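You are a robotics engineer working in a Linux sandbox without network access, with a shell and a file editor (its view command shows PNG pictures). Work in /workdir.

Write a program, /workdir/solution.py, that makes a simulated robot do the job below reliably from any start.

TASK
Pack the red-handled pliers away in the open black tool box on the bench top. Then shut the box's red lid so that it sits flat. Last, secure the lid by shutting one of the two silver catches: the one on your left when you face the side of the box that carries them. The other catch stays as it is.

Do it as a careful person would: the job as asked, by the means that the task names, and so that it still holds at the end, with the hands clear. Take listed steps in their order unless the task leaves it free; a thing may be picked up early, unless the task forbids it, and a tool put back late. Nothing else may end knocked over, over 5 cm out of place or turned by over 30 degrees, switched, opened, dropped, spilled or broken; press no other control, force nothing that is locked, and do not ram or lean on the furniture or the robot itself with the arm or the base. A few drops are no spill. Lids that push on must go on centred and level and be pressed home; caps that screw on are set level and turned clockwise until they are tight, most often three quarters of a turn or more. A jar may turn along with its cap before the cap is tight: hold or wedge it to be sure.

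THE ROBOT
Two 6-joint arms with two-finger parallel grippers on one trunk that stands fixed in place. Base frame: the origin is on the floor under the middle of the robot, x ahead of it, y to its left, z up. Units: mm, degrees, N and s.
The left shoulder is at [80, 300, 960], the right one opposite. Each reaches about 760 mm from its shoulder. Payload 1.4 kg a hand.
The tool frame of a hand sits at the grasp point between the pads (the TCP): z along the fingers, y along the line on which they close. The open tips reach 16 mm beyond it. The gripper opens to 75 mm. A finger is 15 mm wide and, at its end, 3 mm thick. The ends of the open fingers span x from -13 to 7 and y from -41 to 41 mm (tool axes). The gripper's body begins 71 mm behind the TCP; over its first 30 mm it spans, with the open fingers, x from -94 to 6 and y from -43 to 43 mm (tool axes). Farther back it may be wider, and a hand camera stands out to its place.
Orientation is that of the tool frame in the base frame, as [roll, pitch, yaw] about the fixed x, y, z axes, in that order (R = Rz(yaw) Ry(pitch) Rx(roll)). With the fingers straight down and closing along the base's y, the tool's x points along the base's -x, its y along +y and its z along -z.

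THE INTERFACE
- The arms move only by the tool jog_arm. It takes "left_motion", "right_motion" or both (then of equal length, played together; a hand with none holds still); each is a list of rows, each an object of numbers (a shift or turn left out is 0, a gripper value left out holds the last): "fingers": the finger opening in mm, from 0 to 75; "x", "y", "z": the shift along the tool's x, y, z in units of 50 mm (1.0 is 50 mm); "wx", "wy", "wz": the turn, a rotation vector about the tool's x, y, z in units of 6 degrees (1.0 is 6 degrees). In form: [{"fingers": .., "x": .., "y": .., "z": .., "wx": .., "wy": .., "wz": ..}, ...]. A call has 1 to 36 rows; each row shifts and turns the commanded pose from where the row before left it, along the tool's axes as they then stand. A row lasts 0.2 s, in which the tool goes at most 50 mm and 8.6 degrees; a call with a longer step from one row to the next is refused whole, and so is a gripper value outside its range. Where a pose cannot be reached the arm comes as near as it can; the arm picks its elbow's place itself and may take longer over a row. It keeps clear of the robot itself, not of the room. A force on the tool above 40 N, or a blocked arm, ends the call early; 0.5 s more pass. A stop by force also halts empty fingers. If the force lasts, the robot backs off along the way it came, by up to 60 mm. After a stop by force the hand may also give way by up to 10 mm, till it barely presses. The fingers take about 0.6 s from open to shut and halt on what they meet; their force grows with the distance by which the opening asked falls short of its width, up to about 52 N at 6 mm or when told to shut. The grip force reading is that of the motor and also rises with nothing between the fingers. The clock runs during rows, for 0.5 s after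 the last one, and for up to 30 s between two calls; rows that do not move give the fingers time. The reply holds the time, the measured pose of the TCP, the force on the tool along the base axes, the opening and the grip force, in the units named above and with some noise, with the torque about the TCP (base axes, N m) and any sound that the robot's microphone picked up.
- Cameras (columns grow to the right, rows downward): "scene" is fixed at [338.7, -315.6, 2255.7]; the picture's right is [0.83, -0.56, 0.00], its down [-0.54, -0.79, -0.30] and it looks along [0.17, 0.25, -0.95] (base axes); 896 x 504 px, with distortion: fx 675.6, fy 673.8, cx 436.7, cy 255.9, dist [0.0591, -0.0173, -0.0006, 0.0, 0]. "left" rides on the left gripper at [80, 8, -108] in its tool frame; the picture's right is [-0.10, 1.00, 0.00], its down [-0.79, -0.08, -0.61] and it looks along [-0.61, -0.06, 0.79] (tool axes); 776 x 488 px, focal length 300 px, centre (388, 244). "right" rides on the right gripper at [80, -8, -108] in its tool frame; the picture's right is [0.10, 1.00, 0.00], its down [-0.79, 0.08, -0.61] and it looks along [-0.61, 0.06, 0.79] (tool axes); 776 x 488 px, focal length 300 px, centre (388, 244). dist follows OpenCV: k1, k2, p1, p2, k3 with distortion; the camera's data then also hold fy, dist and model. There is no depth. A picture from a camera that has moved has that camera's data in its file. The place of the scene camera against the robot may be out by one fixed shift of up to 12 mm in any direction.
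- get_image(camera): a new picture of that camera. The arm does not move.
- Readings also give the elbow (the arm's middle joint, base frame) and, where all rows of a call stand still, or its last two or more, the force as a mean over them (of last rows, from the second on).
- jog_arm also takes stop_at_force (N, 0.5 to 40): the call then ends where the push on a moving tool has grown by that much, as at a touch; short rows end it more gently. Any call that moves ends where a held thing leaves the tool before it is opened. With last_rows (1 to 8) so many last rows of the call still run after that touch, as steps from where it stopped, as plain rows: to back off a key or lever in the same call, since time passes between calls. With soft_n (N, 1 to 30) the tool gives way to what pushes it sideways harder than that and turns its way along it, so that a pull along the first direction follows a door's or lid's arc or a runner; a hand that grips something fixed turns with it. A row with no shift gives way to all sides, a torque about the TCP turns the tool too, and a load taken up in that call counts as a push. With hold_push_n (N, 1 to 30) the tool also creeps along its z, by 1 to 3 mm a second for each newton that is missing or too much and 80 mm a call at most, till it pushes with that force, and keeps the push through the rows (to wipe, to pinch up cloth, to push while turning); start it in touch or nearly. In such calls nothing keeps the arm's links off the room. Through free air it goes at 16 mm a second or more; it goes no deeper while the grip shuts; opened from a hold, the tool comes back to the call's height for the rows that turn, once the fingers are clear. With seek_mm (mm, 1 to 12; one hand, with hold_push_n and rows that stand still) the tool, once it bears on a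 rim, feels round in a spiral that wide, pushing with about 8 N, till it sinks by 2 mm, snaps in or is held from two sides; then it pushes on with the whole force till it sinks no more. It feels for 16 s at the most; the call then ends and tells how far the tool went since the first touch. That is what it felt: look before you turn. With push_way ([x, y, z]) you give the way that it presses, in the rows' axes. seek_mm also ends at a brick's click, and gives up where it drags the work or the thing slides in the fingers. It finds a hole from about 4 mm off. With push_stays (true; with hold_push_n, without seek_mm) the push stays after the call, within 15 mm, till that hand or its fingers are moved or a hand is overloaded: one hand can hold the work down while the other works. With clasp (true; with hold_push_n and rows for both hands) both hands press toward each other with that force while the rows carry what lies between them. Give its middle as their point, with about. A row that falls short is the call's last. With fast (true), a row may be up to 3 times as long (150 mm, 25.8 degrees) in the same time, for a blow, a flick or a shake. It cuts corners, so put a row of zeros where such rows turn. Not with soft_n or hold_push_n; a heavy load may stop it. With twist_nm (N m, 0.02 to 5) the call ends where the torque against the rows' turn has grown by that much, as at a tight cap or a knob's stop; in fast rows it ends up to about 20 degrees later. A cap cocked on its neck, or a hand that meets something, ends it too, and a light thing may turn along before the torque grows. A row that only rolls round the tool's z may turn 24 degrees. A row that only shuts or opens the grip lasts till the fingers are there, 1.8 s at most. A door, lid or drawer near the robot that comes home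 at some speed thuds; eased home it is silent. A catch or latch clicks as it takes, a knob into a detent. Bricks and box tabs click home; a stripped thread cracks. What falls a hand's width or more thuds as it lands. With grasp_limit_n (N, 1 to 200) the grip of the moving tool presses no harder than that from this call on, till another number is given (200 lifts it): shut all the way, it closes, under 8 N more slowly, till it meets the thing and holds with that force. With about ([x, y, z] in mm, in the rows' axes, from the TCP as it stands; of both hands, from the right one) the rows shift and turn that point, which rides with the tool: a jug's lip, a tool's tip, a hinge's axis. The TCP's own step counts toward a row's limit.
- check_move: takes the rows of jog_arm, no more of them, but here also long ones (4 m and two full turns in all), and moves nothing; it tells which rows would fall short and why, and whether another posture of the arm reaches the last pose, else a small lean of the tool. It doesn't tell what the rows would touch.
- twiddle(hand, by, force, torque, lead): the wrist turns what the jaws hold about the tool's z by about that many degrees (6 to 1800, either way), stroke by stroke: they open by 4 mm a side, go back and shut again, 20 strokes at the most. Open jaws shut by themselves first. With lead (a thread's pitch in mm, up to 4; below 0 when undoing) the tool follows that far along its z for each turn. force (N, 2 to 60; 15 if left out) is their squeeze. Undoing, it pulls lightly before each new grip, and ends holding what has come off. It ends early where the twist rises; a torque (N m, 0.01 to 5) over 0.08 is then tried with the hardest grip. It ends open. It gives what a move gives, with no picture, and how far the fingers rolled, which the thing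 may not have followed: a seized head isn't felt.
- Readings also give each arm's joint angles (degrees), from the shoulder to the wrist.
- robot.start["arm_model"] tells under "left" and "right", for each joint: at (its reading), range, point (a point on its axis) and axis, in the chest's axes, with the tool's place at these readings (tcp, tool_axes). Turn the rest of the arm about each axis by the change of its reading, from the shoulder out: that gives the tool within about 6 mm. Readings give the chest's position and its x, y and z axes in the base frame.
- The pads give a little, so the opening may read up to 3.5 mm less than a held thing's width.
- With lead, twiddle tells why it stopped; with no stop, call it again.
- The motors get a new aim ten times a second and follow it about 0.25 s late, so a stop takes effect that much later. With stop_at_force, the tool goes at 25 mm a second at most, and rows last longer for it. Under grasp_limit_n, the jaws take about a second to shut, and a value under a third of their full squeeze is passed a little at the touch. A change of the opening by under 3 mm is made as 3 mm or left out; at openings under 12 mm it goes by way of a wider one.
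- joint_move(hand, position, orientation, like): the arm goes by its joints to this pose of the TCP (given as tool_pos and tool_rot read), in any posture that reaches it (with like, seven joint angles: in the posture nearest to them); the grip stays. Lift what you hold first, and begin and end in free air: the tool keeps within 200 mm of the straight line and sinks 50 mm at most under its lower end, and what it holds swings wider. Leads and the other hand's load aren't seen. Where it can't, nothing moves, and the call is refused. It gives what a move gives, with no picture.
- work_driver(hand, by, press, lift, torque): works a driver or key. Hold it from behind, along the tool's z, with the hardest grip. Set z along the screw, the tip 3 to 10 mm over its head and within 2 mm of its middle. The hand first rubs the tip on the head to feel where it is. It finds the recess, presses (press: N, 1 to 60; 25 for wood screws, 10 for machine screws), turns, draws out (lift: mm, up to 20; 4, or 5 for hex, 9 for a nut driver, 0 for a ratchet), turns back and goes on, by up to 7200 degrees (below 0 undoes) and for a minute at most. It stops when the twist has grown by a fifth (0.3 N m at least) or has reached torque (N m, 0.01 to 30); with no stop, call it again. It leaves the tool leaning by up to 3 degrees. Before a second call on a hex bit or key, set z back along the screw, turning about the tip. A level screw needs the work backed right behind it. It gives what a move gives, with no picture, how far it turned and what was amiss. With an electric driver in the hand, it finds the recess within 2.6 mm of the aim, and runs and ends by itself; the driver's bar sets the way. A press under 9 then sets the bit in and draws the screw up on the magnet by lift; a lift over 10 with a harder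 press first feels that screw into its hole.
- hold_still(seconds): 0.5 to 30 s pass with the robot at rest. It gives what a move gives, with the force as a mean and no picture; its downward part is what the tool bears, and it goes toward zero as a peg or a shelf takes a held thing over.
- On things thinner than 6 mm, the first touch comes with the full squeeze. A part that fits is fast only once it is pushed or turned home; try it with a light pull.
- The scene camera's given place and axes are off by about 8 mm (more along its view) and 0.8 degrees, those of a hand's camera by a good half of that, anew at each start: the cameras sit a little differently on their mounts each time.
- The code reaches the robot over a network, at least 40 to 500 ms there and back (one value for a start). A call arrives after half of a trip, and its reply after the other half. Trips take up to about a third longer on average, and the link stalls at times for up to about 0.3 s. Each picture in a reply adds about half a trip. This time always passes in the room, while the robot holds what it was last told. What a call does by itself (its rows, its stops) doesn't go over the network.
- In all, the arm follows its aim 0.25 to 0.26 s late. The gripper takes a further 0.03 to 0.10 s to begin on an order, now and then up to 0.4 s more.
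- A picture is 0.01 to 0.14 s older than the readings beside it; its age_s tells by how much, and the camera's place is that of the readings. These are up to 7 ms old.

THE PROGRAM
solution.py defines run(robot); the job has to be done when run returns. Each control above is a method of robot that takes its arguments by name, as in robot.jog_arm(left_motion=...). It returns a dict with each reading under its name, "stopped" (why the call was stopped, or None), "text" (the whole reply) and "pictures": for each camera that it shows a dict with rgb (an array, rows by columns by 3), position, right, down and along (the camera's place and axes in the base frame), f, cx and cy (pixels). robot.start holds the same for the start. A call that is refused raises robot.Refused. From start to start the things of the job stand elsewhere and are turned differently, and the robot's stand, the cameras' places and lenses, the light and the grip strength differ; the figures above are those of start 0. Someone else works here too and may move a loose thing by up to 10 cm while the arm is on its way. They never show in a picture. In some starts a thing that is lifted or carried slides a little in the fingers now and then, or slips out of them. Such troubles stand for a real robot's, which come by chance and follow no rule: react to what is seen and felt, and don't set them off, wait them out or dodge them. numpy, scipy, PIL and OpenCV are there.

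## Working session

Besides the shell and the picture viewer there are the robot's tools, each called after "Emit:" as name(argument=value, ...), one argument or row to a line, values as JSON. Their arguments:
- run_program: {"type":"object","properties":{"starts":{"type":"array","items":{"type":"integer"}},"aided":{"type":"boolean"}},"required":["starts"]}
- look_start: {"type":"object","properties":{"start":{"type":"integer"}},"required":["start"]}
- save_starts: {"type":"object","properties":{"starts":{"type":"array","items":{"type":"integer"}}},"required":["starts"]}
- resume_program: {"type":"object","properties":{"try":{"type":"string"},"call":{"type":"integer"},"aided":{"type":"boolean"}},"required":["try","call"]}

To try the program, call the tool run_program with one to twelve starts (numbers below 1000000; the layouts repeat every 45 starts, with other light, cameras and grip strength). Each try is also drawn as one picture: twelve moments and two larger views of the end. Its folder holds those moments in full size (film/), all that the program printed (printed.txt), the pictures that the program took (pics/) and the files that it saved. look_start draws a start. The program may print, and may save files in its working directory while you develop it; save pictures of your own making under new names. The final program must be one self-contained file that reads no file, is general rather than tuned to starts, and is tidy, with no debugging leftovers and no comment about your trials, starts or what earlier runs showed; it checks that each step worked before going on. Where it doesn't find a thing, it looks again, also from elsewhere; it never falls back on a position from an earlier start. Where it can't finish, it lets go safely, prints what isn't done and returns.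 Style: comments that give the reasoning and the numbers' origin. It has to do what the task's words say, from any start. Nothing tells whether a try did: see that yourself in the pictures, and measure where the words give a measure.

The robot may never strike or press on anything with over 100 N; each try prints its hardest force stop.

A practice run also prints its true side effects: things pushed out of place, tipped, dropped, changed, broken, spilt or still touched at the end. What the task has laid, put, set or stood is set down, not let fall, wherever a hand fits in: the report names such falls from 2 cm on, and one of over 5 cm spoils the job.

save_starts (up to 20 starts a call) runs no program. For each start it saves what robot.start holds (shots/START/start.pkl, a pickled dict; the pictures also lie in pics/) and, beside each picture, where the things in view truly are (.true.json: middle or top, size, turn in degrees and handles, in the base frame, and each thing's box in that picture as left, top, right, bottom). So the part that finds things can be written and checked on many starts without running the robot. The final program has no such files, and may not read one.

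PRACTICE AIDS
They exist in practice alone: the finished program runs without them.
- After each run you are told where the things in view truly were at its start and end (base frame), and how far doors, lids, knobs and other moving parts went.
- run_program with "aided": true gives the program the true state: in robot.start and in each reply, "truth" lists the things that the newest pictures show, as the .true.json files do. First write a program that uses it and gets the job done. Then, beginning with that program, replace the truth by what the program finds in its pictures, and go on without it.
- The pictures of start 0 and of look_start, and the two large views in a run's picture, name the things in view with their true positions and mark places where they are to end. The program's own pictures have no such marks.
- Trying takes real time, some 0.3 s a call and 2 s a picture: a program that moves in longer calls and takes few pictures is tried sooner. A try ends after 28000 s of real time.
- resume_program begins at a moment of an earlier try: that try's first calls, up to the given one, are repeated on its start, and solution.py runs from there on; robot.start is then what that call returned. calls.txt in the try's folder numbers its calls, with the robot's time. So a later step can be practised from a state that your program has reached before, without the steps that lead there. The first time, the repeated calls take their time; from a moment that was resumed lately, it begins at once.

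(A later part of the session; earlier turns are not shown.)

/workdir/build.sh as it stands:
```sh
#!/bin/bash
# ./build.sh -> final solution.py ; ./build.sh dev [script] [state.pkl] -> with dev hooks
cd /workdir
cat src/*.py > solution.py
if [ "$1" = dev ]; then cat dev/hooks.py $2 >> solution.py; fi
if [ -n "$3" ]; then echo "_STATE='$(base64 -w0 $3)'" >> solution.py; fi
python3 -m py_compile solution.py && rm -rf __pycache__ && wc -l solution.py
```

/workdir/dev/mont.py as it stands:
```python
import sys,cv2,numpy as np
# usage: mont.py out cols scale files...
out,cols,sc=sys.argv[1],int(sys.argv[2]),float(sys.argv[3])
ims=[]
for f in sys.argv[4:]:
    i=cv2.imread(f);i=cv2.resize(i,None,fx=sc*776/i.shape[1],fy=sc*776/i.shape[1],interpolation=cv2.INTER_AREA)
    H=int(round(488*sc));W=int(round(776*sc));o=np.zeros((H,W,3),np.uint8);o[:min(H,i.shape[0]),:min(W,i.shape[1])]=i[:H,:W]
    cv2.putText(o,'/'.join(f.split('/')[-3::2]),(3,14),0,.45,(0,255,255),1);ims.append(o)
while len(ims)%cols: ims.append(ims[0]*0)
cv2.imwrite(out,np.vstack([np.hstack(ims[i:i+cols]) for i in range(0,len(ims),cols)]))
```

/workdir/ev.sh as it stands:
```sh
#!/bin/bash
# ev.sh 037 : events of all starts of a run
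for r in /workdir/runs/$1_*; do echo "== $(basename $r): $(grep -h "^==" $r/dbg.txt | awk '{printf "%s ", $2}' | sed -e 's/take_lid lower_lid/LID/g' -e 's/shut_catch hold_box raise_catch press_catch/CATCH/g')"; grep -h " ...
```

View /workdir/pics/c1003.png

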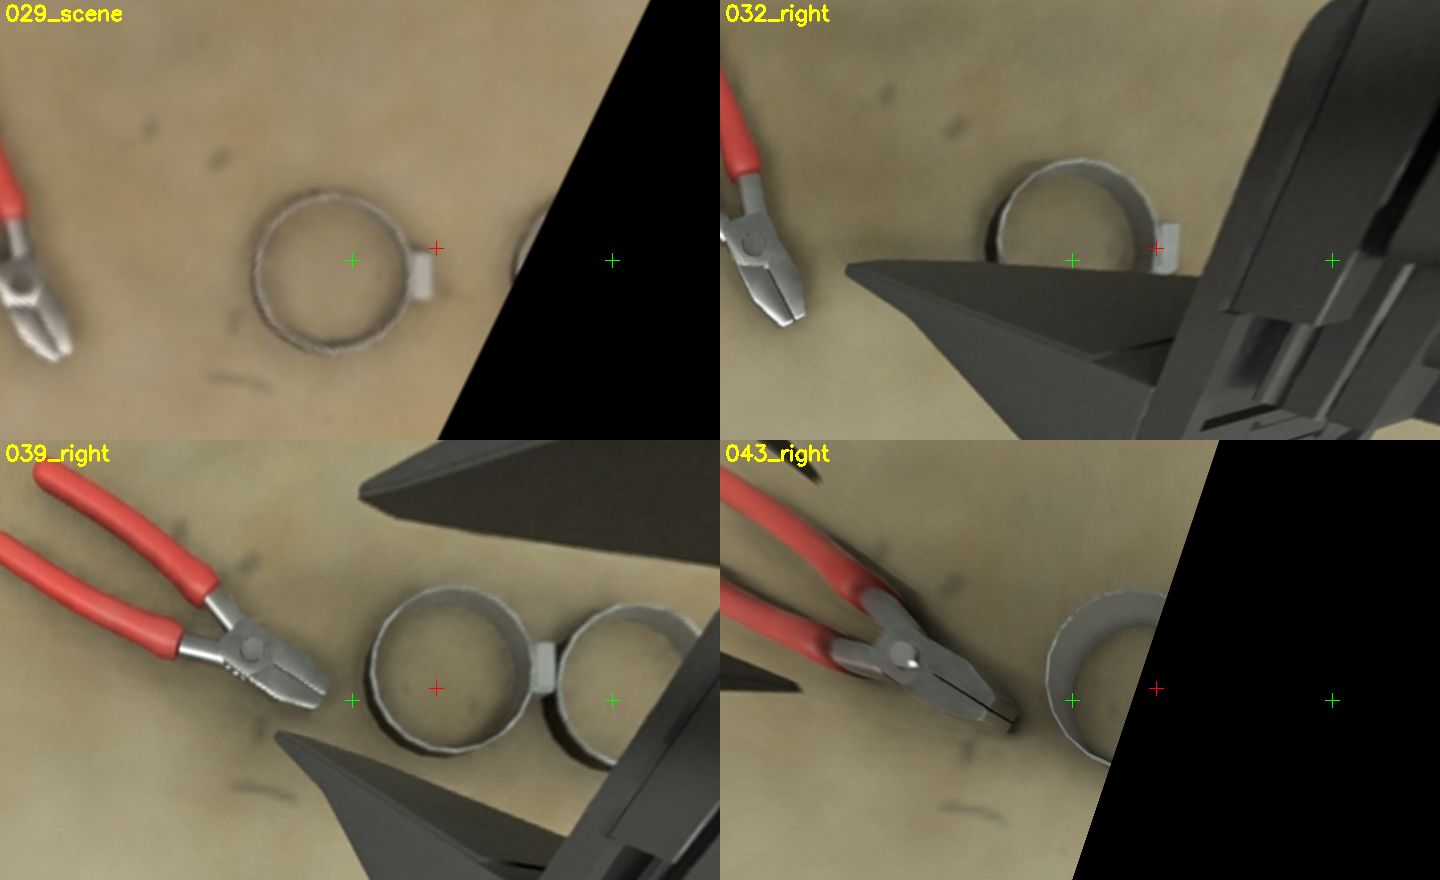

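```bash
cd /workdir; ./build.sh dev; sed -n 80,200p dev/hooks.py | cut -c1-260
```

```text
2017 solution.py
    d={k:v for k,v in s.__dict__.items() if k not in('robot','belief')};d['reading']={k:v for k,v in s.reading.items() if k!='pictures'}
    _pk.dump((d,s.belief.x,s.belief.covariance,extra),open(f'state_{s.robot.n}.pkl','wb'));dbg('  KEPT',s.robot.n)
def resume(cls,robot):
    import base64
    d,x,c,extra=_pk.loads(base64.b64decode(_STATE));s=cls.__new__(cls);s.__dict__.update(d);s.belief=Belief(x,c);s.robot=_Count(robot);return s,extra

_fl=Sight.fit_lid
def fit_lid(s,camera):
    _ms.clear();ok=_fl(s,camera);dbg(f' #{s.robot.n} fit_lid',ok,s.lid,[(int(m.found),m.seen) for m,b in _ms],s.belief.x[BOX]);m=_taken(s);cv2.imwrite(f'v{s.robot.n:03d}_lid.jpg',_overlay(m.view,m));return ok
Sight.fit_lid=fit_lid
def _wrap(name):
    f=globals()[name]
    def g(arms,*a,**k):
        if name in('pick_up','nudge','hand_over','lay_down','take_lid'): keep(arms)
        dbg('==',name,f'#{arms.robot.n}',*[x if np.ndim(x)<2 else '' for x in (a if name!='nudge' else a[0])]);r=f(arms,*a,**k)
        if arms.robot.truth: snap(arms,'scene')
        return r
    globals()[name]=g
for _n in ('take_lid','lower_lid','raise_catch','press_catch','shut_catch','hold_box','nudge','pick_up','hand_over','lay_down'):
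    if _n in globals(): _wrap(_n)

_sq=Rig.squeeze
def squeeze(s,forces):
    ok=_sq(s,forces);dbg(f'   #{s.robot.n} squeeze',*[(h,round(float(length(f))),carry(inverse(s.box)@s.tool(h),[(0,0,16)])[0]) for h,f in forces.items()]);return ok
Rig.squeeze=squeeze

_sl=see_load
def see_load(arms,*a):
    _ms.clear();L=arms.load['right'];ok=_sl(arms,*a);m=_taken(arms);dbg(f' #{arms.robot.n} see_load',m.good,int(m.found),m.seen,[int(x.found) for x,_ in _ms],'moved',difference(L,arms.load['right']),'pliers at',(arms.tool('right')@arms.load['right'])[:3,3])
    cv2.imwrite(f'v{arms.robot.n:03d}_load.jpg',_overlay(m.view,m))
    if arms.robot.truth: snap(arms,'scene')
    return ok
_ss=see_swing
def see_swing(arms,hand):
    L=arms.load[hand];ms=[];M0=Match.__init__
    def mi(s,*a): M0(s,*a);ms.append(s)
    Match.__init__=mi
    try: ok=_ss(arms,hand)
    finally: Match.__init__=M0
    b=max(ms[:-1],key=lambda m:m.found*m.share);dbg(f' #{arms.robot.n} see_swing',hand,ok,'best',int(b.found),b.seen,'as is',int(ms[-1].found),ms[-1].seen,'moved',difference(inverse(L)@PAD[hand],inverse(arms.load[hand])@PAD[hand]))
    cv2.imwrite(f'v{arms.robot.n:03d}_swing.jpg',_overlay(b.view,b if ok else ms[-1]));return ok
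see_load.__name__='see_load'
for _n in ('plan_landing',):
    def _w(f=globals()[_n],n=_n):
        def g(*a):
            r=f(*a)
            import inspect
            if 'rate_lays' not in [x.function for x in inspect.stack()[:4]]: dbg('  ',n,a[1],round(float(r[1]),1),'points',len(r[0]),'steep',round(np.degrees(np.arcsin(abs((a[0].arm(a[1]).tool(r[0][0])@a[0].load[a[1]])[2,0])))),'tilt',[round(np.degrees(np.arcc
            return r
        return g
    globals()[_n]=_w()

_at=attempt
def attempt(arms,step,*more):
    t=_at(arms,step,*more)
    if t: dbg('TROUBLE',step.__name__,t);print('trouble:',t)
    return t
_fa=Rig.fix_aim
def fix_aim(s,hand): _fa(s,hand);dbg(f'   #{s.robot.n} fix_aim',hand,not s.astray[hand])
Rig.fix_aim=fix_aim
STEPS=[(globals()[f.__name__] if f.__name__!='g' else f,n) for f,n in STEPS]
```

View /workdir/pics/inbox_073.png

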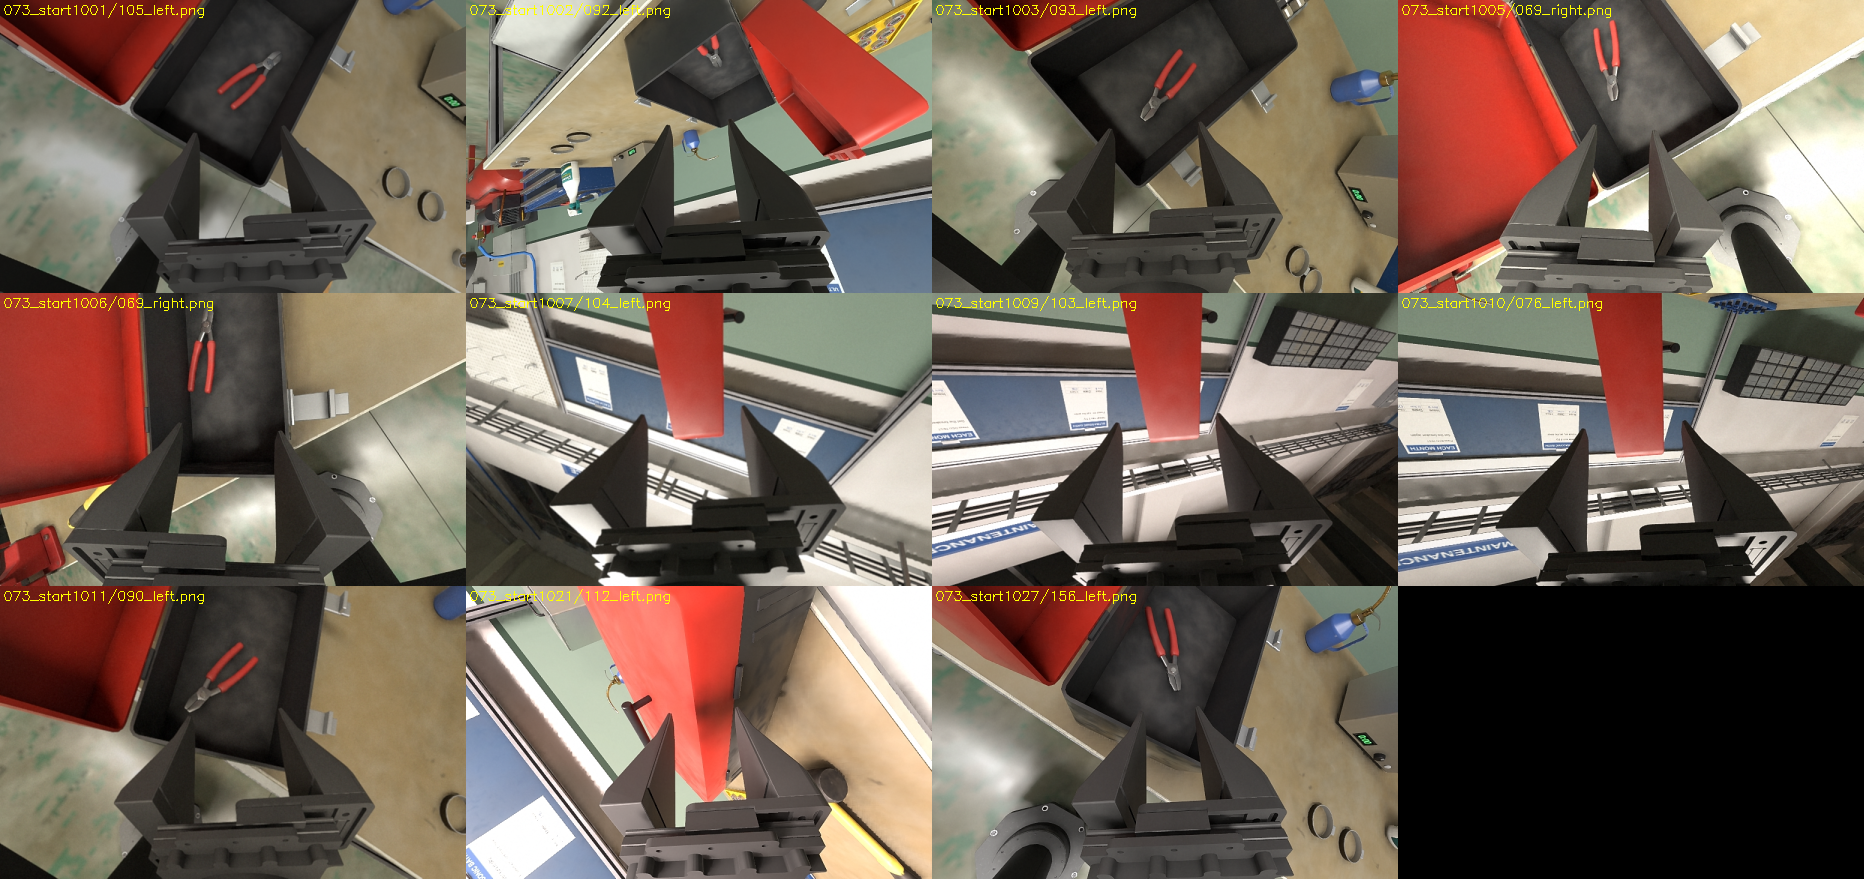

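```bash
cd /workdir; python3 dev/mont.py pics/inbox_073b.png 4 0.55 runs/073_start1007/pics/097_left.png runs/073_start1009/pics/096_left.png runs/073_start1010/pics/067_right.png runs/073_start1021/pics/070_right.png; for s in 1007 1009 1010; do echo == $s; tail -42 runs/073_start$s/calls.txt | awk '{printf "%s:%s%s ", $1, $2, substr($4,1,2)}'; echo; done
```

```text
== 1007
101:276.5ge 102:279.4jo 103:283.3jo 104:285.4jo 105:287.3jo 106:290.2jo 107:291.9jo 108:294.1jo 109:295.6jo 110:298.1jo 111:299.6jo 112:302.1jo 113:303.0jo 114:307.5jo 115:308.4jo 116:313.2jo 117:313.4ge 118:315.7jo 119:320.1jo 120:320.3ge 121:322.7jo 122:324.7jo 123:326.9jo 124:330.9jo 125:331.1ge 126:334.1jo 127:337.9jo 128:340.0jo 129:341.9jo 130:344.9jo 131:346.5jo 132:350.0jo 133:353.5jo 134:355.7jo 135:357.3jo 136:359.8jo 137:361.2jo 138:363.8jo 139:364.7jo 140:369.1jo 141:370.1jo 142:374.9jo 
== 1009
108:303.6jo 109:306.6jo 110:308.5jo 111:312.7jo 112:314.3jo 113:316.8jo 114:318.3jo 115:320.8jo 116:321.7jo 117:326.6jo 118:327.5jo 119:331.4jo 120:331.6ge 121:333.9jo 122:337.7jo 123:337.9ge 124:340.2jo 125:342.6jo 126:344.6jo 127:346.5jo 128:347.5jo 129:351.0jo 130:351.2ge 131:354.3jo 132:358.2jo 133:360.3jo 134:362.2jo 135:365.1jo 136:367.4jo 137:370.3jo 138:372.2jo 139:375.7jo 140:379.4jo 141:381.5jo 142:382.9jo 143:385.4jo 144:386.9jo 145:389.5jo 146:390.4jo 147:395.5jo 148:396.4jo 149:400.4jo 
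== 1010
87:234.7jo 88:238.8jo 89:240.2jo 90:242.7jo 91:244.1jo 92:246.5jo 93:247.3jo 94:251.0jo 95:251.8jo 96:255.4jo 97:255.5ge 98:257.6jo 99:261.9jo 100:262.0ge 101:264.2jo 102:266.4jo 103:268.3jo 104:271.9jo 105:272.0ge 106:274.9jo 107:278.9jo 108:281.0jo 109:282.6jo 110:285.4jo 111:287.4jo 112:290.2jo 113:292.2jo 114:295.1jo 115:297.1jo 116:300.0jo 117:301.8jo 118:305.3jo 119:308.7jo 120:310.8jo 121:312.2jo 122:314.6jo 123:316.0jo 124:318.4jo 125:319.3jo 126:323.6jo 127:324.4jo 128:328.8jo 
```

Emit:
run_program(
  starts=[1007,1009,1010,1021],
  aided=true,
)

```text
start 1007: the program ran to its end; ended at 344 s after 134 calls; force stops 0; side effects: none; picture: runs/074_start1007/film.png
truly, at the start (base frame, mm): pliers middle [745.0, -241.0, 868.0], turned 46.0 degrees; tool box top [694.0, 160.0, 863.0], turned -17.0 degrees; tool box lid middle [746.0, 328.0, 1078.0], turned to 105.0 degrees (shut 0.0, open 105.0); tool box left catch middle [545.0, 57.0, 939.0], turned to 90.0 degrees (shut 0.0, open 90.0); oily hose clamp middle [680.0, -376.0, 866.0], turned 0.0 degrees; rubber mallet middle [650.0, 550.0, 889.0], turned -80.0 degrees; tool box middle [694.0, 160.0, 921.0], turned -17.0 degrees; oily hose clamp middle [680.0, -506.0, 866.0], turned 0.0 degrees; greasy bearing middle [600.0, -650.0, 866.0], turned 0.0 degrees
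truly, at the end (base frame, mm): tool box lid middle [693.0, 157.0, 1026.0], turned to -0.0 degrees (shut 0.0, open 105.0); tool box left catch middle [552.0, 79.0, 986.0], turned to 0.0 degrees (shut 0.0, open 90.0); rubber mallet middle [650.0, 550.0, 889.0], turned -80.0 degrees; oily hose clamp middle [680.0, -376.0, 866.0], turned 0.0 degrees
truly, parts that move: tool box lid turns from 0 (shut) to 105 (open) degrees: 105 at the start, -0 to 105 on the way, -0 at the end; tool box left catch turns from 0 (shut) to 90 (open) degrees: 90 at the start, -0 to 90 on the way, 0 at the end; tool box right catch turns from 0 (shut) to 90 (open) degrees: 90 at the start, 90 to 90 on the way, 90 at the end; ultrasonic bath timer knob turns from 0 (shut) to 270 (open) degrees: 0 at the start, 0 to 0 on the way, 0 at the end; spray bottle trigger turns from 0 (shut) to 20 (open) degrees: -0 at the start, -0 to -0 on the way, -0 at the end; ultrasonic bath power button slides from 0 (shut) to 2 (open) mm: -0 at the start, -0 to -0 on the way, -0 at the end

start 1009: the program ran to its end; ended at 346 s after 132 calls; force stops 0; side effects: none; picture: runs/074_start1009/film.png
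truly, at the start (base frame, mm): pliers middle [759.0, -187.0, 868.0], turned 122.0 degrees; tool box top [682.0, 131.0, 863.0], turned 22.0 degrees; tool box lid middle [617.0, 294.0, 1078.0], turned to 105.0 degrees (shut 0.0, open 105.0); tool box left catch middle [630.0, -43.0, 939.0], turned to 90.0 degrees (shut 0.0, open 90.0); oily hose clamp middle [630.0, -376.0, 866.0], turned 0.0 degrees; oily hose clamp middle [630.0, -506.0, 866.0], turned 0.0 degrees; rubber mallet middle [600.0, 550.0, 889.0], turned -80.0 degrees; greasy bearing middle [550.0, -650.0, 866.0], turned 0.0 degrees; tool box middle [682.0, 131.0, 921.0], turned 22.0 degrees; greasy bearing middle [550.0, -710.0, 866.0], turned 0.0 degrees
truly, at the end (base frame, mm): tool box lid middle [684.0, 128.0, 1026.0], turned to -0.0 degrees (shut 0.0, open 105.0); tool box left catch middle [622.0, -22.0, 986.0], turned to 0.0 degrees (shut 0.0, open 90.0); rubber mallet middle [600.0, 550.0, 889.0], turned -80.0 degrees; oily hose clamp middle [630.0, -376.0, 866.0], turned 0.0 degrees; oily hose clamp middle [630.0, -506.0, 866.0], turned 0.0 degrees; greasy bearing middle [550.0, -650.0, 866.0], turned 0.0 degrees
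truly, parts that move: tool box lid turns from 0 (shut) to 105 (open) degrees: 105 at the start, -0 to 105 on the way, -0 at the end; tool box left catch turns from 0 (shut) to 90 (open) degrees: 90 at the start, -0 to 90 on the way, 0 at the end; tool box right catch turns from 0 (shut) to 90 (open) degrees: 90 at the start, 90 to 90 on the way, 90 at the end; ultrasonic bath timer knob turns from 0 (shut) to 270 (open) degrees: 0 at the start, 0 to 0 on the way, 0 at the end; ultrasonic bath power button slides from 0 (shut) to 2 (open) mm: -0 at the start, -0 to -0 on the way, -0 at the end; spray bottle trigger turns from 0 (shut) to 20 (open) degrees: -0 at the start, -0 to -0 on the way, -0 at the end

start 1010: the program ran to its end; ended at 273 s after 113 calls; force stops 0; side effects: none; picture: runs/074_start1010/film.png
truly, at the start (base frame, mm): pliers middle [660.0, -310.0, 868.0], turned 19.0 degrees; tool box top [691.0, -36.0, 863.0], turned 18.0 degrees; tool box lid middle [637.0, 131.0, 1078.0], turned to 105.0 degrees (shut 0.0, open 105.0); tool box left catch middle [628.0, -206.0, 939.0], turned to 90.0 degrees (shut 0.0, open 90.0); rubber mallet middle [650.0, 350.0, 889.0], turned -80.0 degrees; tool box middle [691.0, -36.0, 921.0], turned 18.0 degrees; oily hose clamp middle [680.0, -576.0, 866.0], turned 0.0 degrees; vice screw bar middle [465.0, 700.0, 906.0], turned to -0.0 degrees (shut 0.0, open 200.0); vice jaw middle [540.0, 700.0, 930.0], slid to -0.0 (shut 0.0, open 80.0)
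truly, at the end (base frame, mm): tool box lid middle [692.0, -39.0, 1026.0], turned to -0.0 degrees (shut 0.0, open 105.0); tool box left catch middle [621.0, -184.0, 986.0], turned to 0.0 degrees (shut 0.0, open 90.0); rubber mallet middle [650.0, 350.0, 889.0], turned -80.0 degrees; vice screw bar middle [465.0, 700.0, 906.0], turned to -0.0 degrees (shut 0.0, open 200.0); vice jaw middle [540.0, 700.0, 930.0], slid to -0.0 (shut 0.0, open 80.0)
truly, parts that move: tool box lid turns from 0 (shut) to 105 (open) degrees: 105 at the start, -0 to 105 on the way, -0 at the end; tool box left catch turns from 0 (shut) to 90 (open) degrees: 90 at the start, -0 to 90 on the way, 0 at the end; vice screw bar turns from 0 (shut) to 200 (open) degrees: -0 at the start, -0 to -0 on the way, -0 at the end; vice jaw slides from 0 (shut) to 80 (open) mm: -0 at the start, -0 to -0 on the way, -0 at the end; tool box right catch turns from 0 (shut) to 90 (open) degrees: 90 at the start, 90 to 90 on the way, 90 at the end

start 1021: the program ran to its end; ended at 276 s after 116 calls; force stops 0; side effects: none; picture: runs/074_start1021/film.png
truly, at the start (base frame, mm): pliers middle [588.0, -278.0, 868.0], turned 142.0 degrees; tool box top [702.0, 121.0, 863.0], turned 33.0 degrees; tool box lid middle [607.0, 269.0, 1078.0], turned to 105.0 degrees (shut 0.0, open 105.0); tool box left catch middle [685.0, -60.0, 939.0], turned to 90.0 degrees (shut 0.0, open 90.0); oily hose clamp middle [680.0, -426.0, 866.0], turned 0.0 degrees; rubber mallet middle [650.0, 500.0, 889.0], turned -80.0 degrees; oily hose clamp middle [680.0, -556.0, 866.0], turned 0.0 degrees; tool box middle [702.0, 121.0, 921.0], turned 33.0 degrees
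truly, at the end (base frame, mm): tool box lid middle [696.0, 112.0, 1026.0], turned to -0.0 degrees (shut 0.0, open 105.0); tool box left catch middle [664.0, -46.0, 986.0], turned to 0.0 degrees (shut 0.0, open 90.0); rubber mallet middle [650.0, 500.0, 889.0], turned -80.0 degrees; oily hose clamp middle [680.0, -426.0, 866.0], turned 0.0 degrees
truly, parts that move: tool box lid turns from 0 (shut) to 105 (open) degrees: 105 at the start, -0 to 105 on the way, -0 at the end; tool box left catch turns from 0 (shut) to 90 (open) degrees: 90 at the start, -0 to 90 on the way, 0 at the end; ultrasonic bath timer knob turns from 0 (shut) to 270 (open) degrees: 0 at the start, 0 to 0 on the way, 0 at the end; tool box right catch turns from 0 (shut) to 90 (open) degrees: 90 at the start, 90 to 90 on the way, 90 at the end
```

```bash
cd /workdir; ./ev.sh 074 170 10; for s in 1007 1009 1010; do echo == $s; awk '/== .*press_catch/{f=1} f{print}' runs/074_start$s/dbg.txt | cut -c1-200 | awk '/truth/{exit} {print}'; done
```

```text
== 074_start1007: nudge pick_up hand_over lay_down LID CATCH 
   #124 ['left', 'right']  stopped in row 8 (left hand): the arm was blocked ['heard: click']
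 #86 pliers True (59, 92) tries 16 [ 711.8  163.3 -166.5] 0 [([722.0, 167.0, 872.0], -169.0)]
== 074_start1009: nudge pick_up hand_over lay_down LID CATCH 
   #122 ['left', 'right']  stopped in row 7 (right hand): the arm was blocked ['heard: click']
 #80 pliers True (58, 92) tries 16 [619.5 120.7 171.2] 0 [([628.0, 124.0, 872.0], 174.0)]
== 074_start1010: pick_up lay_down LID CATCH 
   #103 ['left', 'right']  stopped in row 8 (right hand): the arm was blocked ['heard: click']
 #57 pliers True (71, 92) tries 16 [677.3  -1.5  41.1] 0 [([707.0, -10.0, 872.0], 41.0)]
== 074_start1021: pick_up lay_down LID CATCH 
   #52 ['right']  None ['the right wrist leant on something, up to 9 N']
   #53 ['right']  None ['the right wrist leant on something, up to 8 N']
   #54 ['right']  None ['the right wrist leant on something, up to 8 N']
   #106 ['left', 'right']  stopped in row 7 (right hand): the arm was blocked ['heard: click']
 #59 pliers True (76, 92) tries 8 [623.7 101.5 170.2] 0 [([617.0, 113.0, 872.0], 171.0)]
== 1007
== press_catch #118 [75.9 81.9 36.1 83.3 95. ]
   #119 t=310 r to [ 521.8   36.2 1009.7] err [ 0.8 -0.2 -5.4] dq [-0.1  0.6 -0.   0.1 -0.  -0.1] F [0.2, 0.2, -2.4] w 0.0 
   #120 t=313 r to [ 529.3   60.  1011.4] err [-2.2  0.9  0.4] dq [ 0.1 -0.1  0.2 -0.1 -0.3 -0.1] F [-1.6, -2.8, -0.1] w 0.0 ('push', [0.0, 1.0, 0.0])
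   #121 t=315 r to [ 527.1   60.9 1011.8] err [-0.4  1.   0.2] dq [ 0.1  0.  -0.1  0.1  0.  -0. ] F [-5.5, -5.3, 0.4] w 0.0 ('push', [2.0, 5.0, 0.0])
   #122 squeeze ('left', 12, array([-112.2,   91.4,  161.9])) ('right', 10, array([-114.4, -128.8,  153.7]))
   #123 squeeze ('left', 18, array([-111.5,   91.3,  162.3])) ('right', 16, array([-114.7, -128.6,  153.2]))
   #124 ['left', 'right'] STOP/TEXT stopped in row 8 (left hand): the arm was blocked; the commanded pose is now the measured one ['heard: click']
   #124 squeeze ('left', 30, array([-104.5,   91.6,  164. ])) ('right', 29, array([-115.9, -125.4,  154.5]))
== 1009
== press_catch #114 [41.4 71.9 77.6 59.8 94.8]
   #115 t=307 r to [ 624.   -85.2 1009.8] err [ 0.9  1.4 -4.7] dq [ 0.1  1.2 -1.4  0.4 -0.1  0.1] F [-0.4, 1.0, -1.8] w 0.0 
   #116 t=310 r to [ 615.   -62.  1011.5] err [-0.4  1.4 -9.8] dq [ 0.1  1.7 -1.5  0.3 -0.8 -0.1] F [8.8, -1.1, -2.3] w 0.0 ('push', [-1.0, 1.0, 0.0])
   #117 t=312 r to [ 624.2  -85.7 1017.6] err [0.9 1.2 1.6] dq [ 0.1  0.5 -1.5  1.3 -0.  -0.2] F [-7.7, -0.7, 1.1] w 0.0 
   #118 t=315 r to [ 615.2  -62.5 1019.4] err [  0.4   0.  -10.3] dq [-0.   1.  -0.2  0.4 -0.3 -0.4] F [8.9, -0.8, -1.8] w 0.0 ('push', [-1.0, 1.0, 0.0])
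   #119 t=317 r to [ 615.6  -62.5 1009. ] err [-0.9  1.3 -0.1] dq [ 0.1  0.2 -0.6  0.5 -0.4 -0.4] F [0.4, -6.1, -1.0] w 0.0 ('push', [-2.0, 5.0, 0.0])
   #120 squeeze ('left', 12, array([-112.3,   87.6,  159.6])) ('right', 10, array([-109.5, -130.1,  149.6]))
   #121 squeeze ('left', 18, array([-112.1,   87.5,  159.4])) ('right', 16, array([-109.4, -129.9,  149.6]))
   #122 ['left', 'right'] STOP/TEXT stopped in row 7 (right hand): the arm was blocked; the commanded pose is now the measured one ['heard: click']
   #122 squeeze ('left', 30, array([-112.6,   87.5,  160.9])) ('right', 29, array([-107.7, -126.3,  152.9]))
== 1010
== press_catch #91 [32.1 67.  97.2 51.4 73.9]
   #92 t=227 r to [ 614.9 -228.  1013.5] err [-0.3 -0.6 -0.4] dq [-0.1 -2.4  4.9 -2.4  0.2 -0.1] F [-6.2, 1.3, 0.7] w 0.0 
   #93 t=230 r to [ 607.3 -204.4 1015.4] err [-5.4  5.  12.2] dq [ 0.4 -1.2  0.6 -0.2 -1.8  0.5] F [-13.2, 4.2, -2.8] w 0.0 ('push', [-0.0, 1.0, 0.0])
   #94 t=232 r to [ 614.9 -227.4 1003.9] err [-0.9  1.3 -4.2] dq [ 0.1 -0.9  2.7 -1.5  0.1  0.4] F [-3.8, 1.2, -0.9] w 0.0 
   #95 t=235 r to [ 607.1 -203.7 1005.6] err [-0.7  0.9 -4.1] dq [ 0.1  0.7 -0.6  1.  -0.2 -0.1] F [8.2, -4.2, 0.9] w 0.0 ('push', [-0.0, 1.0, 0.0])
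   #96 t=237 r to [ 614.5 -228.  1014.7] err [-2.   0.3 -0.1] dq [-0.  -4.3  8.6 -4.  -0.   0.1] F [-8.3, 3.1, -1.1] w 0.0 
   #97 t=240 r to [ 607.4 -204.5 1016.7] err [ 1.1 -1.   2.3] dq [-0.1  0.6 -1.4  0.5 -0.5  0.3] F [7.7, -4.0, 1.1] w 0.0 ('push', [-0.0, 1.0, 0.0])
   #98 t=242 r to [ 615.1 -228.  1012. ] err [-0.1  0.6 -2.4] dq [ 0.1 -1.7  4.  -2.2  0.2  0.8] F [-6.0, 3.2, -0.3] w 0.0 
   #99 t=245 r to [ 607.3 -204.3 1013.8] err [ 1.3 -0.7  3.1] dq [-0.1 -0.2 -0.  -0.9 -0.2  0.5] F [-3.2, 0.1, -0.7] w 0.0 ('push', [-0.0, 1.0, 0.0])
   #100 t=246 r to [ 608.6 -205.  1016.9] err [-0.7  1.4  0.2] dq [ 0.1 -0.   0.1 -0.  -0.2  0.2] F [0.6, -5.1, 1.1] w 0.0 ('push', [-2.0, 5.0, 0.0])
   #101 squeeze ('left', 12, array([-115. ,   87. ,  159.1])) ('right', 10, array([-107.4, -131.1,  152.8]))
   #102 squeeze ('left', 18, array([-114.3,   86.6,  159.1])) ('right', 16, array([-107. , -130.8,  152.7]))
   #103 ['left', 'right'] STOP/TEXT stopped in row 8 (right hand): the arm was blocked; the commanded pose is now the measured one ['heard: click']
   #103 squeeze ('left', 30, array([-115.7,   86. ,  160.7])) ('right', 29, array([-102.5, -126.7,  147.5]))
```

View /workdir/pics/inbox_073b.png

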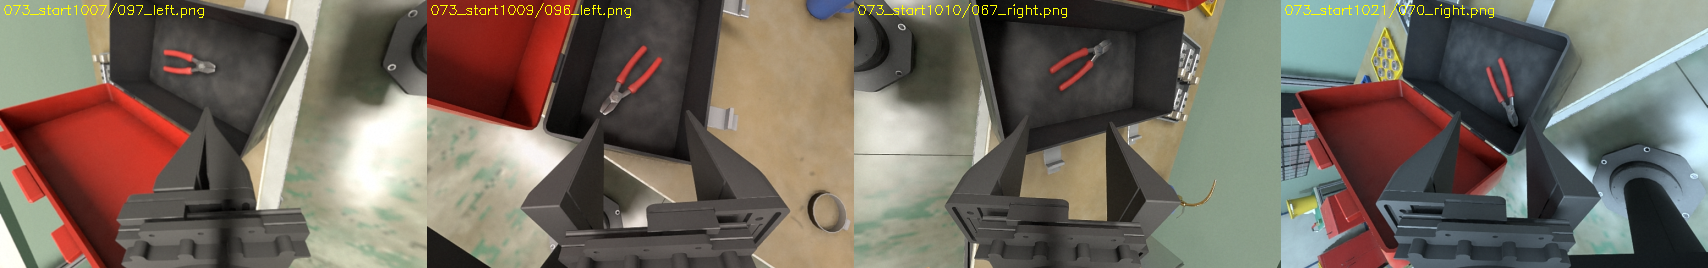

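```bash
cd /workdir; p(){ awk -v a=$2 -v b=$3 '$1>=a&&$1<=b{printf "%s:%.1f%s ", $1, $2-t, ($4=="get_image"?"IMG":($4=="joint_move"?"JM":""))} {t=$2}' runs/073_start$1/calls.txt; echo; }; p 1007 98 118; p 1009 96 121; p 1010 72 98; p 1021 84 172; cat > solution.py <<'EOF'
def run(robot):
    print(robot.start['stopped'])
    print(robot.start['text'])
    print([t for t in robot.start.get('truth', []) if 'catch' in t['name']])
EOF
```

```text
98:2.4 99:0.9JM 100:4.1 101:0.2IMG 102:2.9 103:3.9 104:2.1 105:1.9 106:2.9 107:1.7 108:2.2 109:1.5 110:2.5 111:1.5 112:2.5 113:0.9JM 114:4.5 115:0.9JM 116:4.8 117:0.2IMG 118:2.3 
96:6.4 97:0.2IMG 98:2.3 99:2.6 100:2.5 101:3.9 102:0.2IMG 103:3.0 104:4.3 105:2.1 106:1.9 107:3.1 108:2.3 109:3.0 110:1.9 111:4.2 112:1.6 113:2.5 114:1.5 115:2.5 116:0.9JM 117:4.9 118:0.9JM 119:3.9 120:0.2IMG 121:2.3 
72:0.4IMG 73:3.4 74:4.1 75:0.1IMG 76:2.2 77:2.3 78:2.5 79:3.6 80:0.1IMG 81:2.8 82:3.9 83:2.0 84:1.9 85:2.8 86:1.8 87:3.4 88:4.1 89:1.4 90:2.5 91:1.4 92:2.4 93:0.8JM 94:3.7 95:0.8JM 96:3.6 97:0.1IMG 98:2.1 
84:0.3IMG 85:3.4 86:7.4 87:0.1IMG 88:2.1 89:2.2 90:2.3 91:4.0 92:0.0IMG 93:2.8 94:3.9 95:2.0 96:1.6 97:3.0 98:2.3 99:2.8 100:2.4 101:3.0 102:2.5 103:3.2 104:2.0 105:1.8 106:1.4 107:2.4 108:1.3 109:2.4 110:0.7JM 111:4.4 112:0.8JM 113:3.9 114:0.0IMG 115:3.7 116:3.8 117:0.1IMG 118:2.1 119:2.2 120:1.8 121:4.0 122:0.1IMG 123:2.7 124:4.0 125:2.0 126:1.7 127:3.0 128:2.5 129:2.7 130:2.6 131:2.8 132:2.1 133:3.0 134:1.8 135:3.3 136:4.2 137:1.3 138:2.4 139:1.3 140:2.4 141:0.8JM 142:4.7 143:0.8JM 144:3.9 145:0.0IMG 146:3.9 147:3.9 148:0.1IMG 149:2.1 150:2.2 151:1.9 152:4.0 153:0.1IMG 154:2.7 155:4.0 156:2.0 157:1.7 158:3.0 159:2.4 160:2.7 161:1.8 162:3.3 163:3.5 164:1.8 165:1.3 166:2.4 167:1.4 168:2.3 169:0.8JM 170:4.6 171:0.7JM 172:3.9 
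```

Emit:
resume_program(
  try="073_start1007",
  call=108,
  aided=true,
)

```text
start 1007: the program ran to its end; ended at 294 s after 0 calls; force stops 0; side effects: tool box lid is still touched; tool box left catch is still touched; picture: runs/075_start1007/film.png
truly, at the start (base frame, mm): pliers middle [745.0, -241.0, 868.0], turned 46.0 degrees; tool box top [694.0, 160.0, 863.0], turned -17.0 degrees; tool box lid middle [746.0, 328.0, 1078.0], turned to 105.0 degrees (shut 0.0, open 105.0); tool box left catch middle [545.0, 57.0, 939.0], turned to 90.0 degrees (shut 0.0, open 90.0); oily hose clamp middle [680.0, -376.0, 866.0], turned 0.0 degrees; rubber mallet middle [650.0, 550.0, 889.0], turned -80.0 degrees; tool box middle [694.0, 160.0, 921.0], turned -17.0 degrees; oily hose clamp middle [680.0, -506.0, 866.0], turned 0.0 degrees; greasy bearing middle [600.0, -650.0, 866.0], turned 0.0 degrees
truly, at the end (base frame, mm): tool box lid middle [693.0, 157.0, 1026.0], turned to -0.0 degrees (shut 0.0, open 105.0); tool box left catch middle [551.0, 77.0, 985.0], turned to 3.4 degrees (shut 0.0, open 90.0); tool box middle [694.0, 160.0, 921.0], turned -17.0 degrees; rubber mallet middle [650.0, 550.0, 889.0], turned -80.0 degrees; tool box right catch middle [759.0, -10.0, 939.0], turned to 90.0 degrees (shut 0.0, open 90.0); steel angle bracket middle [860.0, 494.0, 885.0], turned -70.0 degrees; solenoid valve middle [1032.0, 298.0, 891.0], turned -89.0 degrees
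truly, parts that move: tool box lid turns from 0 (shut) to 105 (open) degrees: 105 at the start, -0 to 105 on the way, -0 at the end; tool box left catch turns from 0 (shut) to 90 (open) degrees: 90 at the start, 3.4 to 90 on the way, 3.4 at the end; tool box right catch turns from 0 (shut) to 90 (open) degrees: 90 at the start, 90 to 90 on the way, 90 at the end; ultrasonic bath timer knob turns from 0 (shut) to 270 (open) degrees: 0 at the start, 0 to 0 on the way, 0 at the end; spray bottle trigger turns from 0 (shut) to 20 (open) degrees: -0 at the start, -0 to -0 on the way, -0 at the end; ultrasonic bath power button slides from 0 (shut) to 2 (open) mm: -0 at the start, -0 to -0 on the way, -0 at the end
stopped in row 6 (left hand): the held thing left the tool; the commanded pose is now the measured one
clock: 294.1
left_tool_pos: [610.7, 293.1, 1031.4]
left_tool_rot: [-116.6, 24.7, -157.7]
left_wrist_force: [2.5, 0.7, 0.6]
left_moment: [-0.03, -0.02, 0.02]
left_width: 49.7
left_grip_force: 0.1
left_joint angles: [-15.0, 52.7, 0.0, 37.9, 52.9, 30.4, 13.3]
left_elbow: [281.9, 359.1, 1119.9]
right_tool_pos: [514.0, 54.3, 1037.1]
right_tool_rot: [74.3, 55.6, 144.8]
right_wrist_force: [-1.5, -3.1, 0.6]
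right_moment: [-0.05, 0.04, 0.0]
right_width: 0.0
right_grip_force: 40.0
right_joint angles: [24.5, 35.4, 0.0, 102.8, -60.2, 47.3, 41.6]
right_elbow: [217.0, -228.0, 1174.9]
left joints allow a turn about the tool's z of: [130.0, -100.0]
right joints allow a turn about the tool's z of: [70.0, -150.0]
chest position: [0.1, -0.2, 960.1]
chest axes: [[1.0, -0.0001, 0.0001], [0.0001, 1.0, 0.0002], [-0.0001, -0.0002, 1.0]]
stopped in row 6 (left hand): the held thing left the tool; the commanded pose is now the measured one
[{'name': 'tool box left catch', 'centre': [551.0, 77.0, 985.0], 'handles': [[550.0, 72.0, 1011.0]], 'moves': 'turns', 'axis': [0.95, -0.3, 0.0], 'pivot': [555.0, 91.0, 951.0], 'now': 3.4, 'shut_open': [0.0, 90.0]}, {'name': 'tool box right catch', 'centre': [759.0, -10.0, 939.0], 'handles': [[751.0, -35.0, 936.0]], 'moves': 'turns', 'axis': [0.95, -0.3, 0.0], 'pivot': [769.0, 24.0, 951.0], 'now': 90.0, 'shut_open': [0.0, 90.0]}]
```

Emit:
resume_program(
  try="073_start1009",
  call=111,
  aided=true,
)

```text
start 1009: the program ran to its end; ended at 313 s after 0 calls; force stops 0; side effects: tool box lid is still touched; tool box left catch is still touched; picture: runs/076_start1009/film.png
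truly, at the start (base frame, mm): pliers middle [759.0, -187.0, 868.0], turned 122.0 degrees; tool box top [682.0, 131.0, 863.0], turned 22.0 degrees; tool box lid middle [617.0, 294.0, 1078.0], turned to 105.0 degrees (shut 0.0, open 105.0); tool box left catch middle [630.0, -43.0, 939.0], turned to 90.0 degrees (shut 0.0, open 90.0); oily hose clamp middle [630.0, -376.0, 866.0], turned 0.0 degrees; oily hose clamp middle [630.0, -506.0, 866.0], turned 0.0 degrees; rubber mallet middle [600.0, 550.0, 889.0], turned -80.0 degrees; greasy bearing middle [550.0, -650.0, 866.0], turned 0.0 degrees; tool box middle [682.0, 131.0, 921.0], turned 22.0 degrees; greasy bearing middle [550.0, -710.0, 866.0], turned 0.0 degrees
truly, at the end (base frame, mm): tool box lid middle [684.0, 127.0, 1026.0], turned to -0.0 degrees (shut 0.0, open 105.0); tool box left catch middle [624.0, -25.0, 985.0], turned to 3.5 degrees (shut 0.0, open 90.0); tool box middle [682.0, 130.0, 921.0], turned 22.0 degrees; tool box right catch middle [839.0, 39.0, 939.0], turned to 90.0 degrees (shut 0.0, open 90.0); rubber mallet middle [600.0, 550.0, 889.0], turned -80.0 degrees; oily hose clamp middle [630.0, -376.0, 866.0], turned 0.0 degrees; solenoid valve middle [979.0, 172.0, 891.0], turned -91.0 degrees; steel angle bracket middle [810.0, 493.0, 885.0], turned -70.0 degrees
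truly, parts that move: tool box lid turns from 0 (shut) to 105 (open) degrees: 105 at the start, -0 to 105 on the way, -0 at the end; tool box left catch turns from 0 (shut) to 90 (open) degrees: 90 at the start, 3.3 to 90 on the way, 3.5 at the end; tool box right catch turns from 0 (shut) to 90 (open) degrees: 90 at the start, 90 to 90 on the way, 90 at the end; ultrasonic bath timer knob turns from 0 (shut) to 270 (open) degrees: 0 at the start, 0 to 0 on the way, 0 at the end; ultrasonic bath power button slides from 0 (shut) to 2 (open) mm: -0 at the start, -0 to -0 on the way, -0 at the end; spray bottle trigger turns from 0 (shut) to 20 (open) degrees: -0 at the start, -0 to -0 on the way, -0 at the end
stopped in row 14 (left hand): the held thing left the tool; the commanded pose is now the measured one
clock: 312.7
left_tool_pos: [544.0, 179.5, 1029.3]
left_tool_rot: [-129.8, 9.2, -148.7]
left_wrist_force: [1.4, 0.6, 0.0]
left_moment: [0.02, -0.05, 0.02]
left_width: 49.7
left_grip_force: 0.6
left_joint angles: [-0.3, 27.8, 0.0, 74.5, 40.3, 52.7, 39.7]
left_elbow: [203.1, 301.2, 1194.0]
right_tool_pos: [624.2, -54.2, 1011.3]
right_tool_rot: [86.5, 10.7, 171.5]
right_wrist_force: [0.5, -0.9, -0.3]
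right_moment: [0.0, 0.01, -0.01]
right_width: 0.0
right_grip_force: 46.1
right_joint angles: [7.3, 71.3, 0.0, 44.4, -38.6, 15.5, 91.8]
right_elbow: [328.0, -266.1, 1045.1]
left joints allow a turn about the tool's z of: [160.0, -80.0]
right joints allow a turn about the tool's z of: [20.0, -210.0]
chest position: [0.0, 0.0, 960.0]
chest axes: [[1.0, 0.0, 0.0], [0.0, 1.0, 0.0001], [0.0, -0.0001, 1.0]]
stopped in row 14 (left hand): the held thing left the tool; the commanded pose is now the measured one
[{'name': 'tool box left catch', 'centre': [624.0, -25.0, 985.0], 'handles': [[625.0, -29.0, 1011.0]], 'moves': 'turns', 'axis': [0.93, 0.37, 0.0], 'pivot': [618.0, -11.0, 951.0], 'now': 3.6, 'shut_open': [0.0, 90.0]}, {'name': 'tool box right catch', 'centre': [839.0, 39.0, 939.0], 'handles': [[849.0, 15.0, 936.0]], 'moves': 'turns', 'axis': [0.93, 0.37, 0.0], 'pivot': [826.0, 71.0, 951.0], 'now': 90.0, 'shut_open': [0.0, 90.0]}]
```

Emit:
resume_program(
  try="073_start1010",
  call=88,
  aided=true,
)

```text
start 1010: the program ran to its end; ended at 239 s after 0 calls; force stops 0; side effects: tool box lid is still touched; tool box left catch is still touched; picture: runs/077_start1010/film.png
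truly, at the start (base frame, mm): pliers middle [660.0, -310.0, 868.0], turned 19.0 degrees; tool box top [691.0, -36.0, 863.0], turned 18.0 degrees; tool box lid middle [637.0, 131.0, 1078.0], turned to 105.0 degrees (shut 0.0, open 105.0); tool box left catch middle [628.0, -206.0, 939.0], turned to 90.0 degrees (shut 0.0, open 90.0); rubber mallet middle [650.0, 350.0, 889.0], turned -80.0 degrees; tool box middle [691.0, -36.0, 921.0], turned 18.0 degrees; oily hose clamp middle [680.0, -576.0, 866.0], turned 0.0 degrees; vice screw bar middle [465.0, 700.0, 906.0], turned to -0.0 degrees (shut 0.0, open 200.0); vice jaw middle [540.0, 700.0, 930.0], slid to -0.0 (shut 0.0, open 80.0)
truly, at the end (base frame, mm): tool box lid middle [692.0, -39.0, 1026.0], turned to -0.0 degrees (shut 0.0, open 105.0); tool box left catch middle [621.0, -186.0, 985.0], turned to 3.6 degrees (shut 0.0, open 90.0); tool box middle [691.0, -36.0, 921.0], turned 18.0 degrees; tool box right catch middle [841.0, -138.0, 939.0], turned to 90.0 degrees (shut 0.0, open 90.0); rubber mallet middle [650.0, 350.0, 889.0], turned -80.0 degrees; oily hose clamp middle [680.0, -576.0, 866.0], turned 0.0 degrees; steel angle bracket middle [860.0, 291.0, 885.0], turned -70.0 degrees
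truly, parts that move: tool box lid turns from 0 (shut) to 105 (open) degrees: 105 at the start, -0 to 105 on the way, -0 at the end; tool box left catch turns from 0 (shut) to 90 (open) degrees: 90 at the start, 3.3 to 90 on the way, 3.6 at the end; vice screw bar turns from 0 (shut) to 200 (open) degrees: -0 at the start, -0 to -0 on the way, -0 at the end; vice jaw slides from 0 (shut) to 80 (open) mm: -0 at the start, -0 to -0 on the way, -0 at the end; tool box right catch turns from 0 (shut) to 90 (open) degrees: 90 at the start, 90 to 90 on the way, 90 at the end
stopped in row 14 (left hand): the held thing left the tool; the commanded pose is now the measured one
clock: 238.8
left_tool_pos: [545.6, 18.0, 1048.0]
left_tool_rot: [-125.0, 10.6, -148.9]
left_wrist_force: [-0.4, 0.6, 0.5]
left_moment: [0.0, -0.04, -0.02]
left_width: 49.6
left_grip_force: 0.1
left_joint angles: [19.2, 30.4, 0.0, 71.4, 27.2, 63.7, 57.5]
left_elbow: [205.1, 249.9, 1188.0]
right_tool_pos: [613.4, -216.3, 1022.2]
right_tool_rot: [104.9, -5.9, 156.6]
right_wrist_force: [-0.2, 0.1, -1.1]
right_moment: [0.04, 0.03, -0.01]
right_width: 0.0
right_grip_force: 45.1
right_joint angles: [-8.8, 56.7, 0.0, 44.4, 38.7, 19.6, 48.0]
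right_elbow: [298.1, -337.0, 1104.8]
left joints allow a turn about the tool's z of: [180.0, -60.0]
right joints allow a turn about the tool's z of: [70.0, -170.0]
chest position: [-0.0, -0.2, 959.9]
chest axes: [[1.0, 0.0, 0.0], [0.0, 1.0, 0.0], [0.0, 0.0, 1.0]]
stopped in row 14 (left hand): the held thing left the tool; the commanded pose is now the measured one
[{'name': 'tool box left catch', 'centre': [621.0, -186.0, 985.0], 'handles': [[623.0, -191.0, 1011.0]], 'moves': 'turns', 'axis': [0.95, 0.31, 0.0], 'pivot': [617.0, -173.0, 951.0], 'now': 3.6, 'shut_open': [0.0, 90.0]}, {'name': 'tool box right catch', 'centre': [841.0, -138.0, 939.0], 'handles': [[849.0, -162.0, 936.0]], 'moves': 'turns', 'axis': [0.95, 0.31, 0.0], 'pivot': [830.0, -104.0, 951.0], 'now': 90.0, 'shut_open': [0.0, 90.0]}]
```

Emit:
resume_program(
  try="073_start1021",
  call=136,
  aided=true,
)

```text
start 1021: the program ran to its end; ended at 343 s after 0 calls; force stops 1, the hardest at 40 N; side effects: tool box lid is still touched; picture: runs/078_start1021/film.png
truly, at the start (base frame, mm): pliers middle [588.0, -278.0, 868.0], turned 142.0 degrees; tool box top [702.0, 121.0, 863.0], turned 33.0 degrees; tool box lid middle [607.0, 269.0, 1078.0], turned to 105.0 degrees (shut 0.0, open 105.0); tool box left catch middle [685.0, -60.0, 939.0], turned to 90.0 degrees (shut 0.0, open 90.0); oily hose clamp middle [680.0, -426.0, 866.0], turned 0.0 degrees; rubber mallet middle [650.0, 500.0, 889.0], turned -80.0 degrees; oily hose clamp middle [680.0, -556.0, 866.0], turned 0.0 degrees; tool box middle [702.0, 121.0, 921.0], turned 33.0 degrees
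truly, at the end (base frame, mm): tool box lid middle [703.0, 116.0, 1026.0], turned to -0.0 degrees (shut 0.0, open 105.0); tool box left catch middle [674.0, -44.0, 985.0], turned to 3.7 degrees (shut 0.0, open 90.0); tool box middle [701.0, 119.0, 921.0], turned 33.0 degrees; tool box right catch middle [873.0, 60.0, 939.0], turned to 90.0 degrees (shut 0.0, open 90.0); rubber mallet middle [650.0, 500.0, 889.0], turned -80.0 degrees; oily hose clamp middle [680.0, -426.0, 866.0], turned 0.0 degrees; solenoid valve middle [1029.0, 122.0, 891.0], turned -91.0 degrees
truly, parts that move: tool box lid turns from 0 (shut) to 105 (open) degrees: 105 at the start, -0 to 105 on the way, -0 at the end; tool box left catch turns from 0 (shut) to 90 (open) degrees: 90 at the start, 3.2 to 90 on the way, 3.7 at the end; tool box right catch turns from 0 (shut) to 90 (open) degrees: 90 at the start, 90 to 90 on the way, 90 at the end
stopped in row 14 (left hand): the held thing left the tool; the commanded pose is now the measured one
clock: 343.4
left_tool_pos: [548.9, 140.5, 1032.9]
left_tool_rot: [-128.2, 5.1, -135.3]
left_wrist_force: [-0.1, 1.1, 0.6]
left_moment: [0.0, -0.01, -0.03]
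left_width: 49.7
left_grip_force: 0.0
left_joint angles: [5.7, 21.9, 0.0, 85.2, 26.8, 62.7, 59.8]
left_elbow: [178.1, 287.9, 1205.1]
right_tool_pos: [675.6, -48.0, 1020.9]
right_tool_rot: [86.6, 1.7, 155.3]
right_wrist_force: [0.5, -0.4, -0.2]
right_moment: [0.04, 0.01, -0.06]
right_width: 0.0
right_grip_force: 46.0
right_joint angles: [8.0, 71.3, 0.0, 41.8, -29.5, 32.7, 93.7]
right_elbow: [327.1, -262.1, 1045.1]
left joints allow a turn about the tool's z of: [180.0, -50.0]
right joints allow a turn about the tool's z of: [20.0, -210.0]
chest position: [-0.1, 0.0, 960.0]
chest axes: [[1.0, 0.0, 0.0], [0.0, 1.0, 0.0], [0.0, 0.0, 1.0]]
stops so far: 1, the hardest at 40 N
stopped in row 14 (left hand): the held thing left the tool; the commanded pose is now the measured one
[{'name': 'tool box left catch', 'centre': [674.0, -44.0, 985.0], 'handles': [[676.0, -49.0, 1011.0]], 'moves': 'turns', 'axis': [0.84, 0.54, 0.0], 'pivot': [666.0, -32.0, 951.0], 'now': 3.7, 'shut_open': [0.0, 90.0]}, {'name': 'tool box right catch', 'centre': [873.0, 60.0, 939.0], 'handles': [[887.0, 38.0, 936.0]], 'moves': 'turns', 'axis': [0.84, 0.54, 0.0], 'pivot': [854.0, 89.0, 951.0], 'now': 90.0, 'shut_open': [0.0, 90.0]}]
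```

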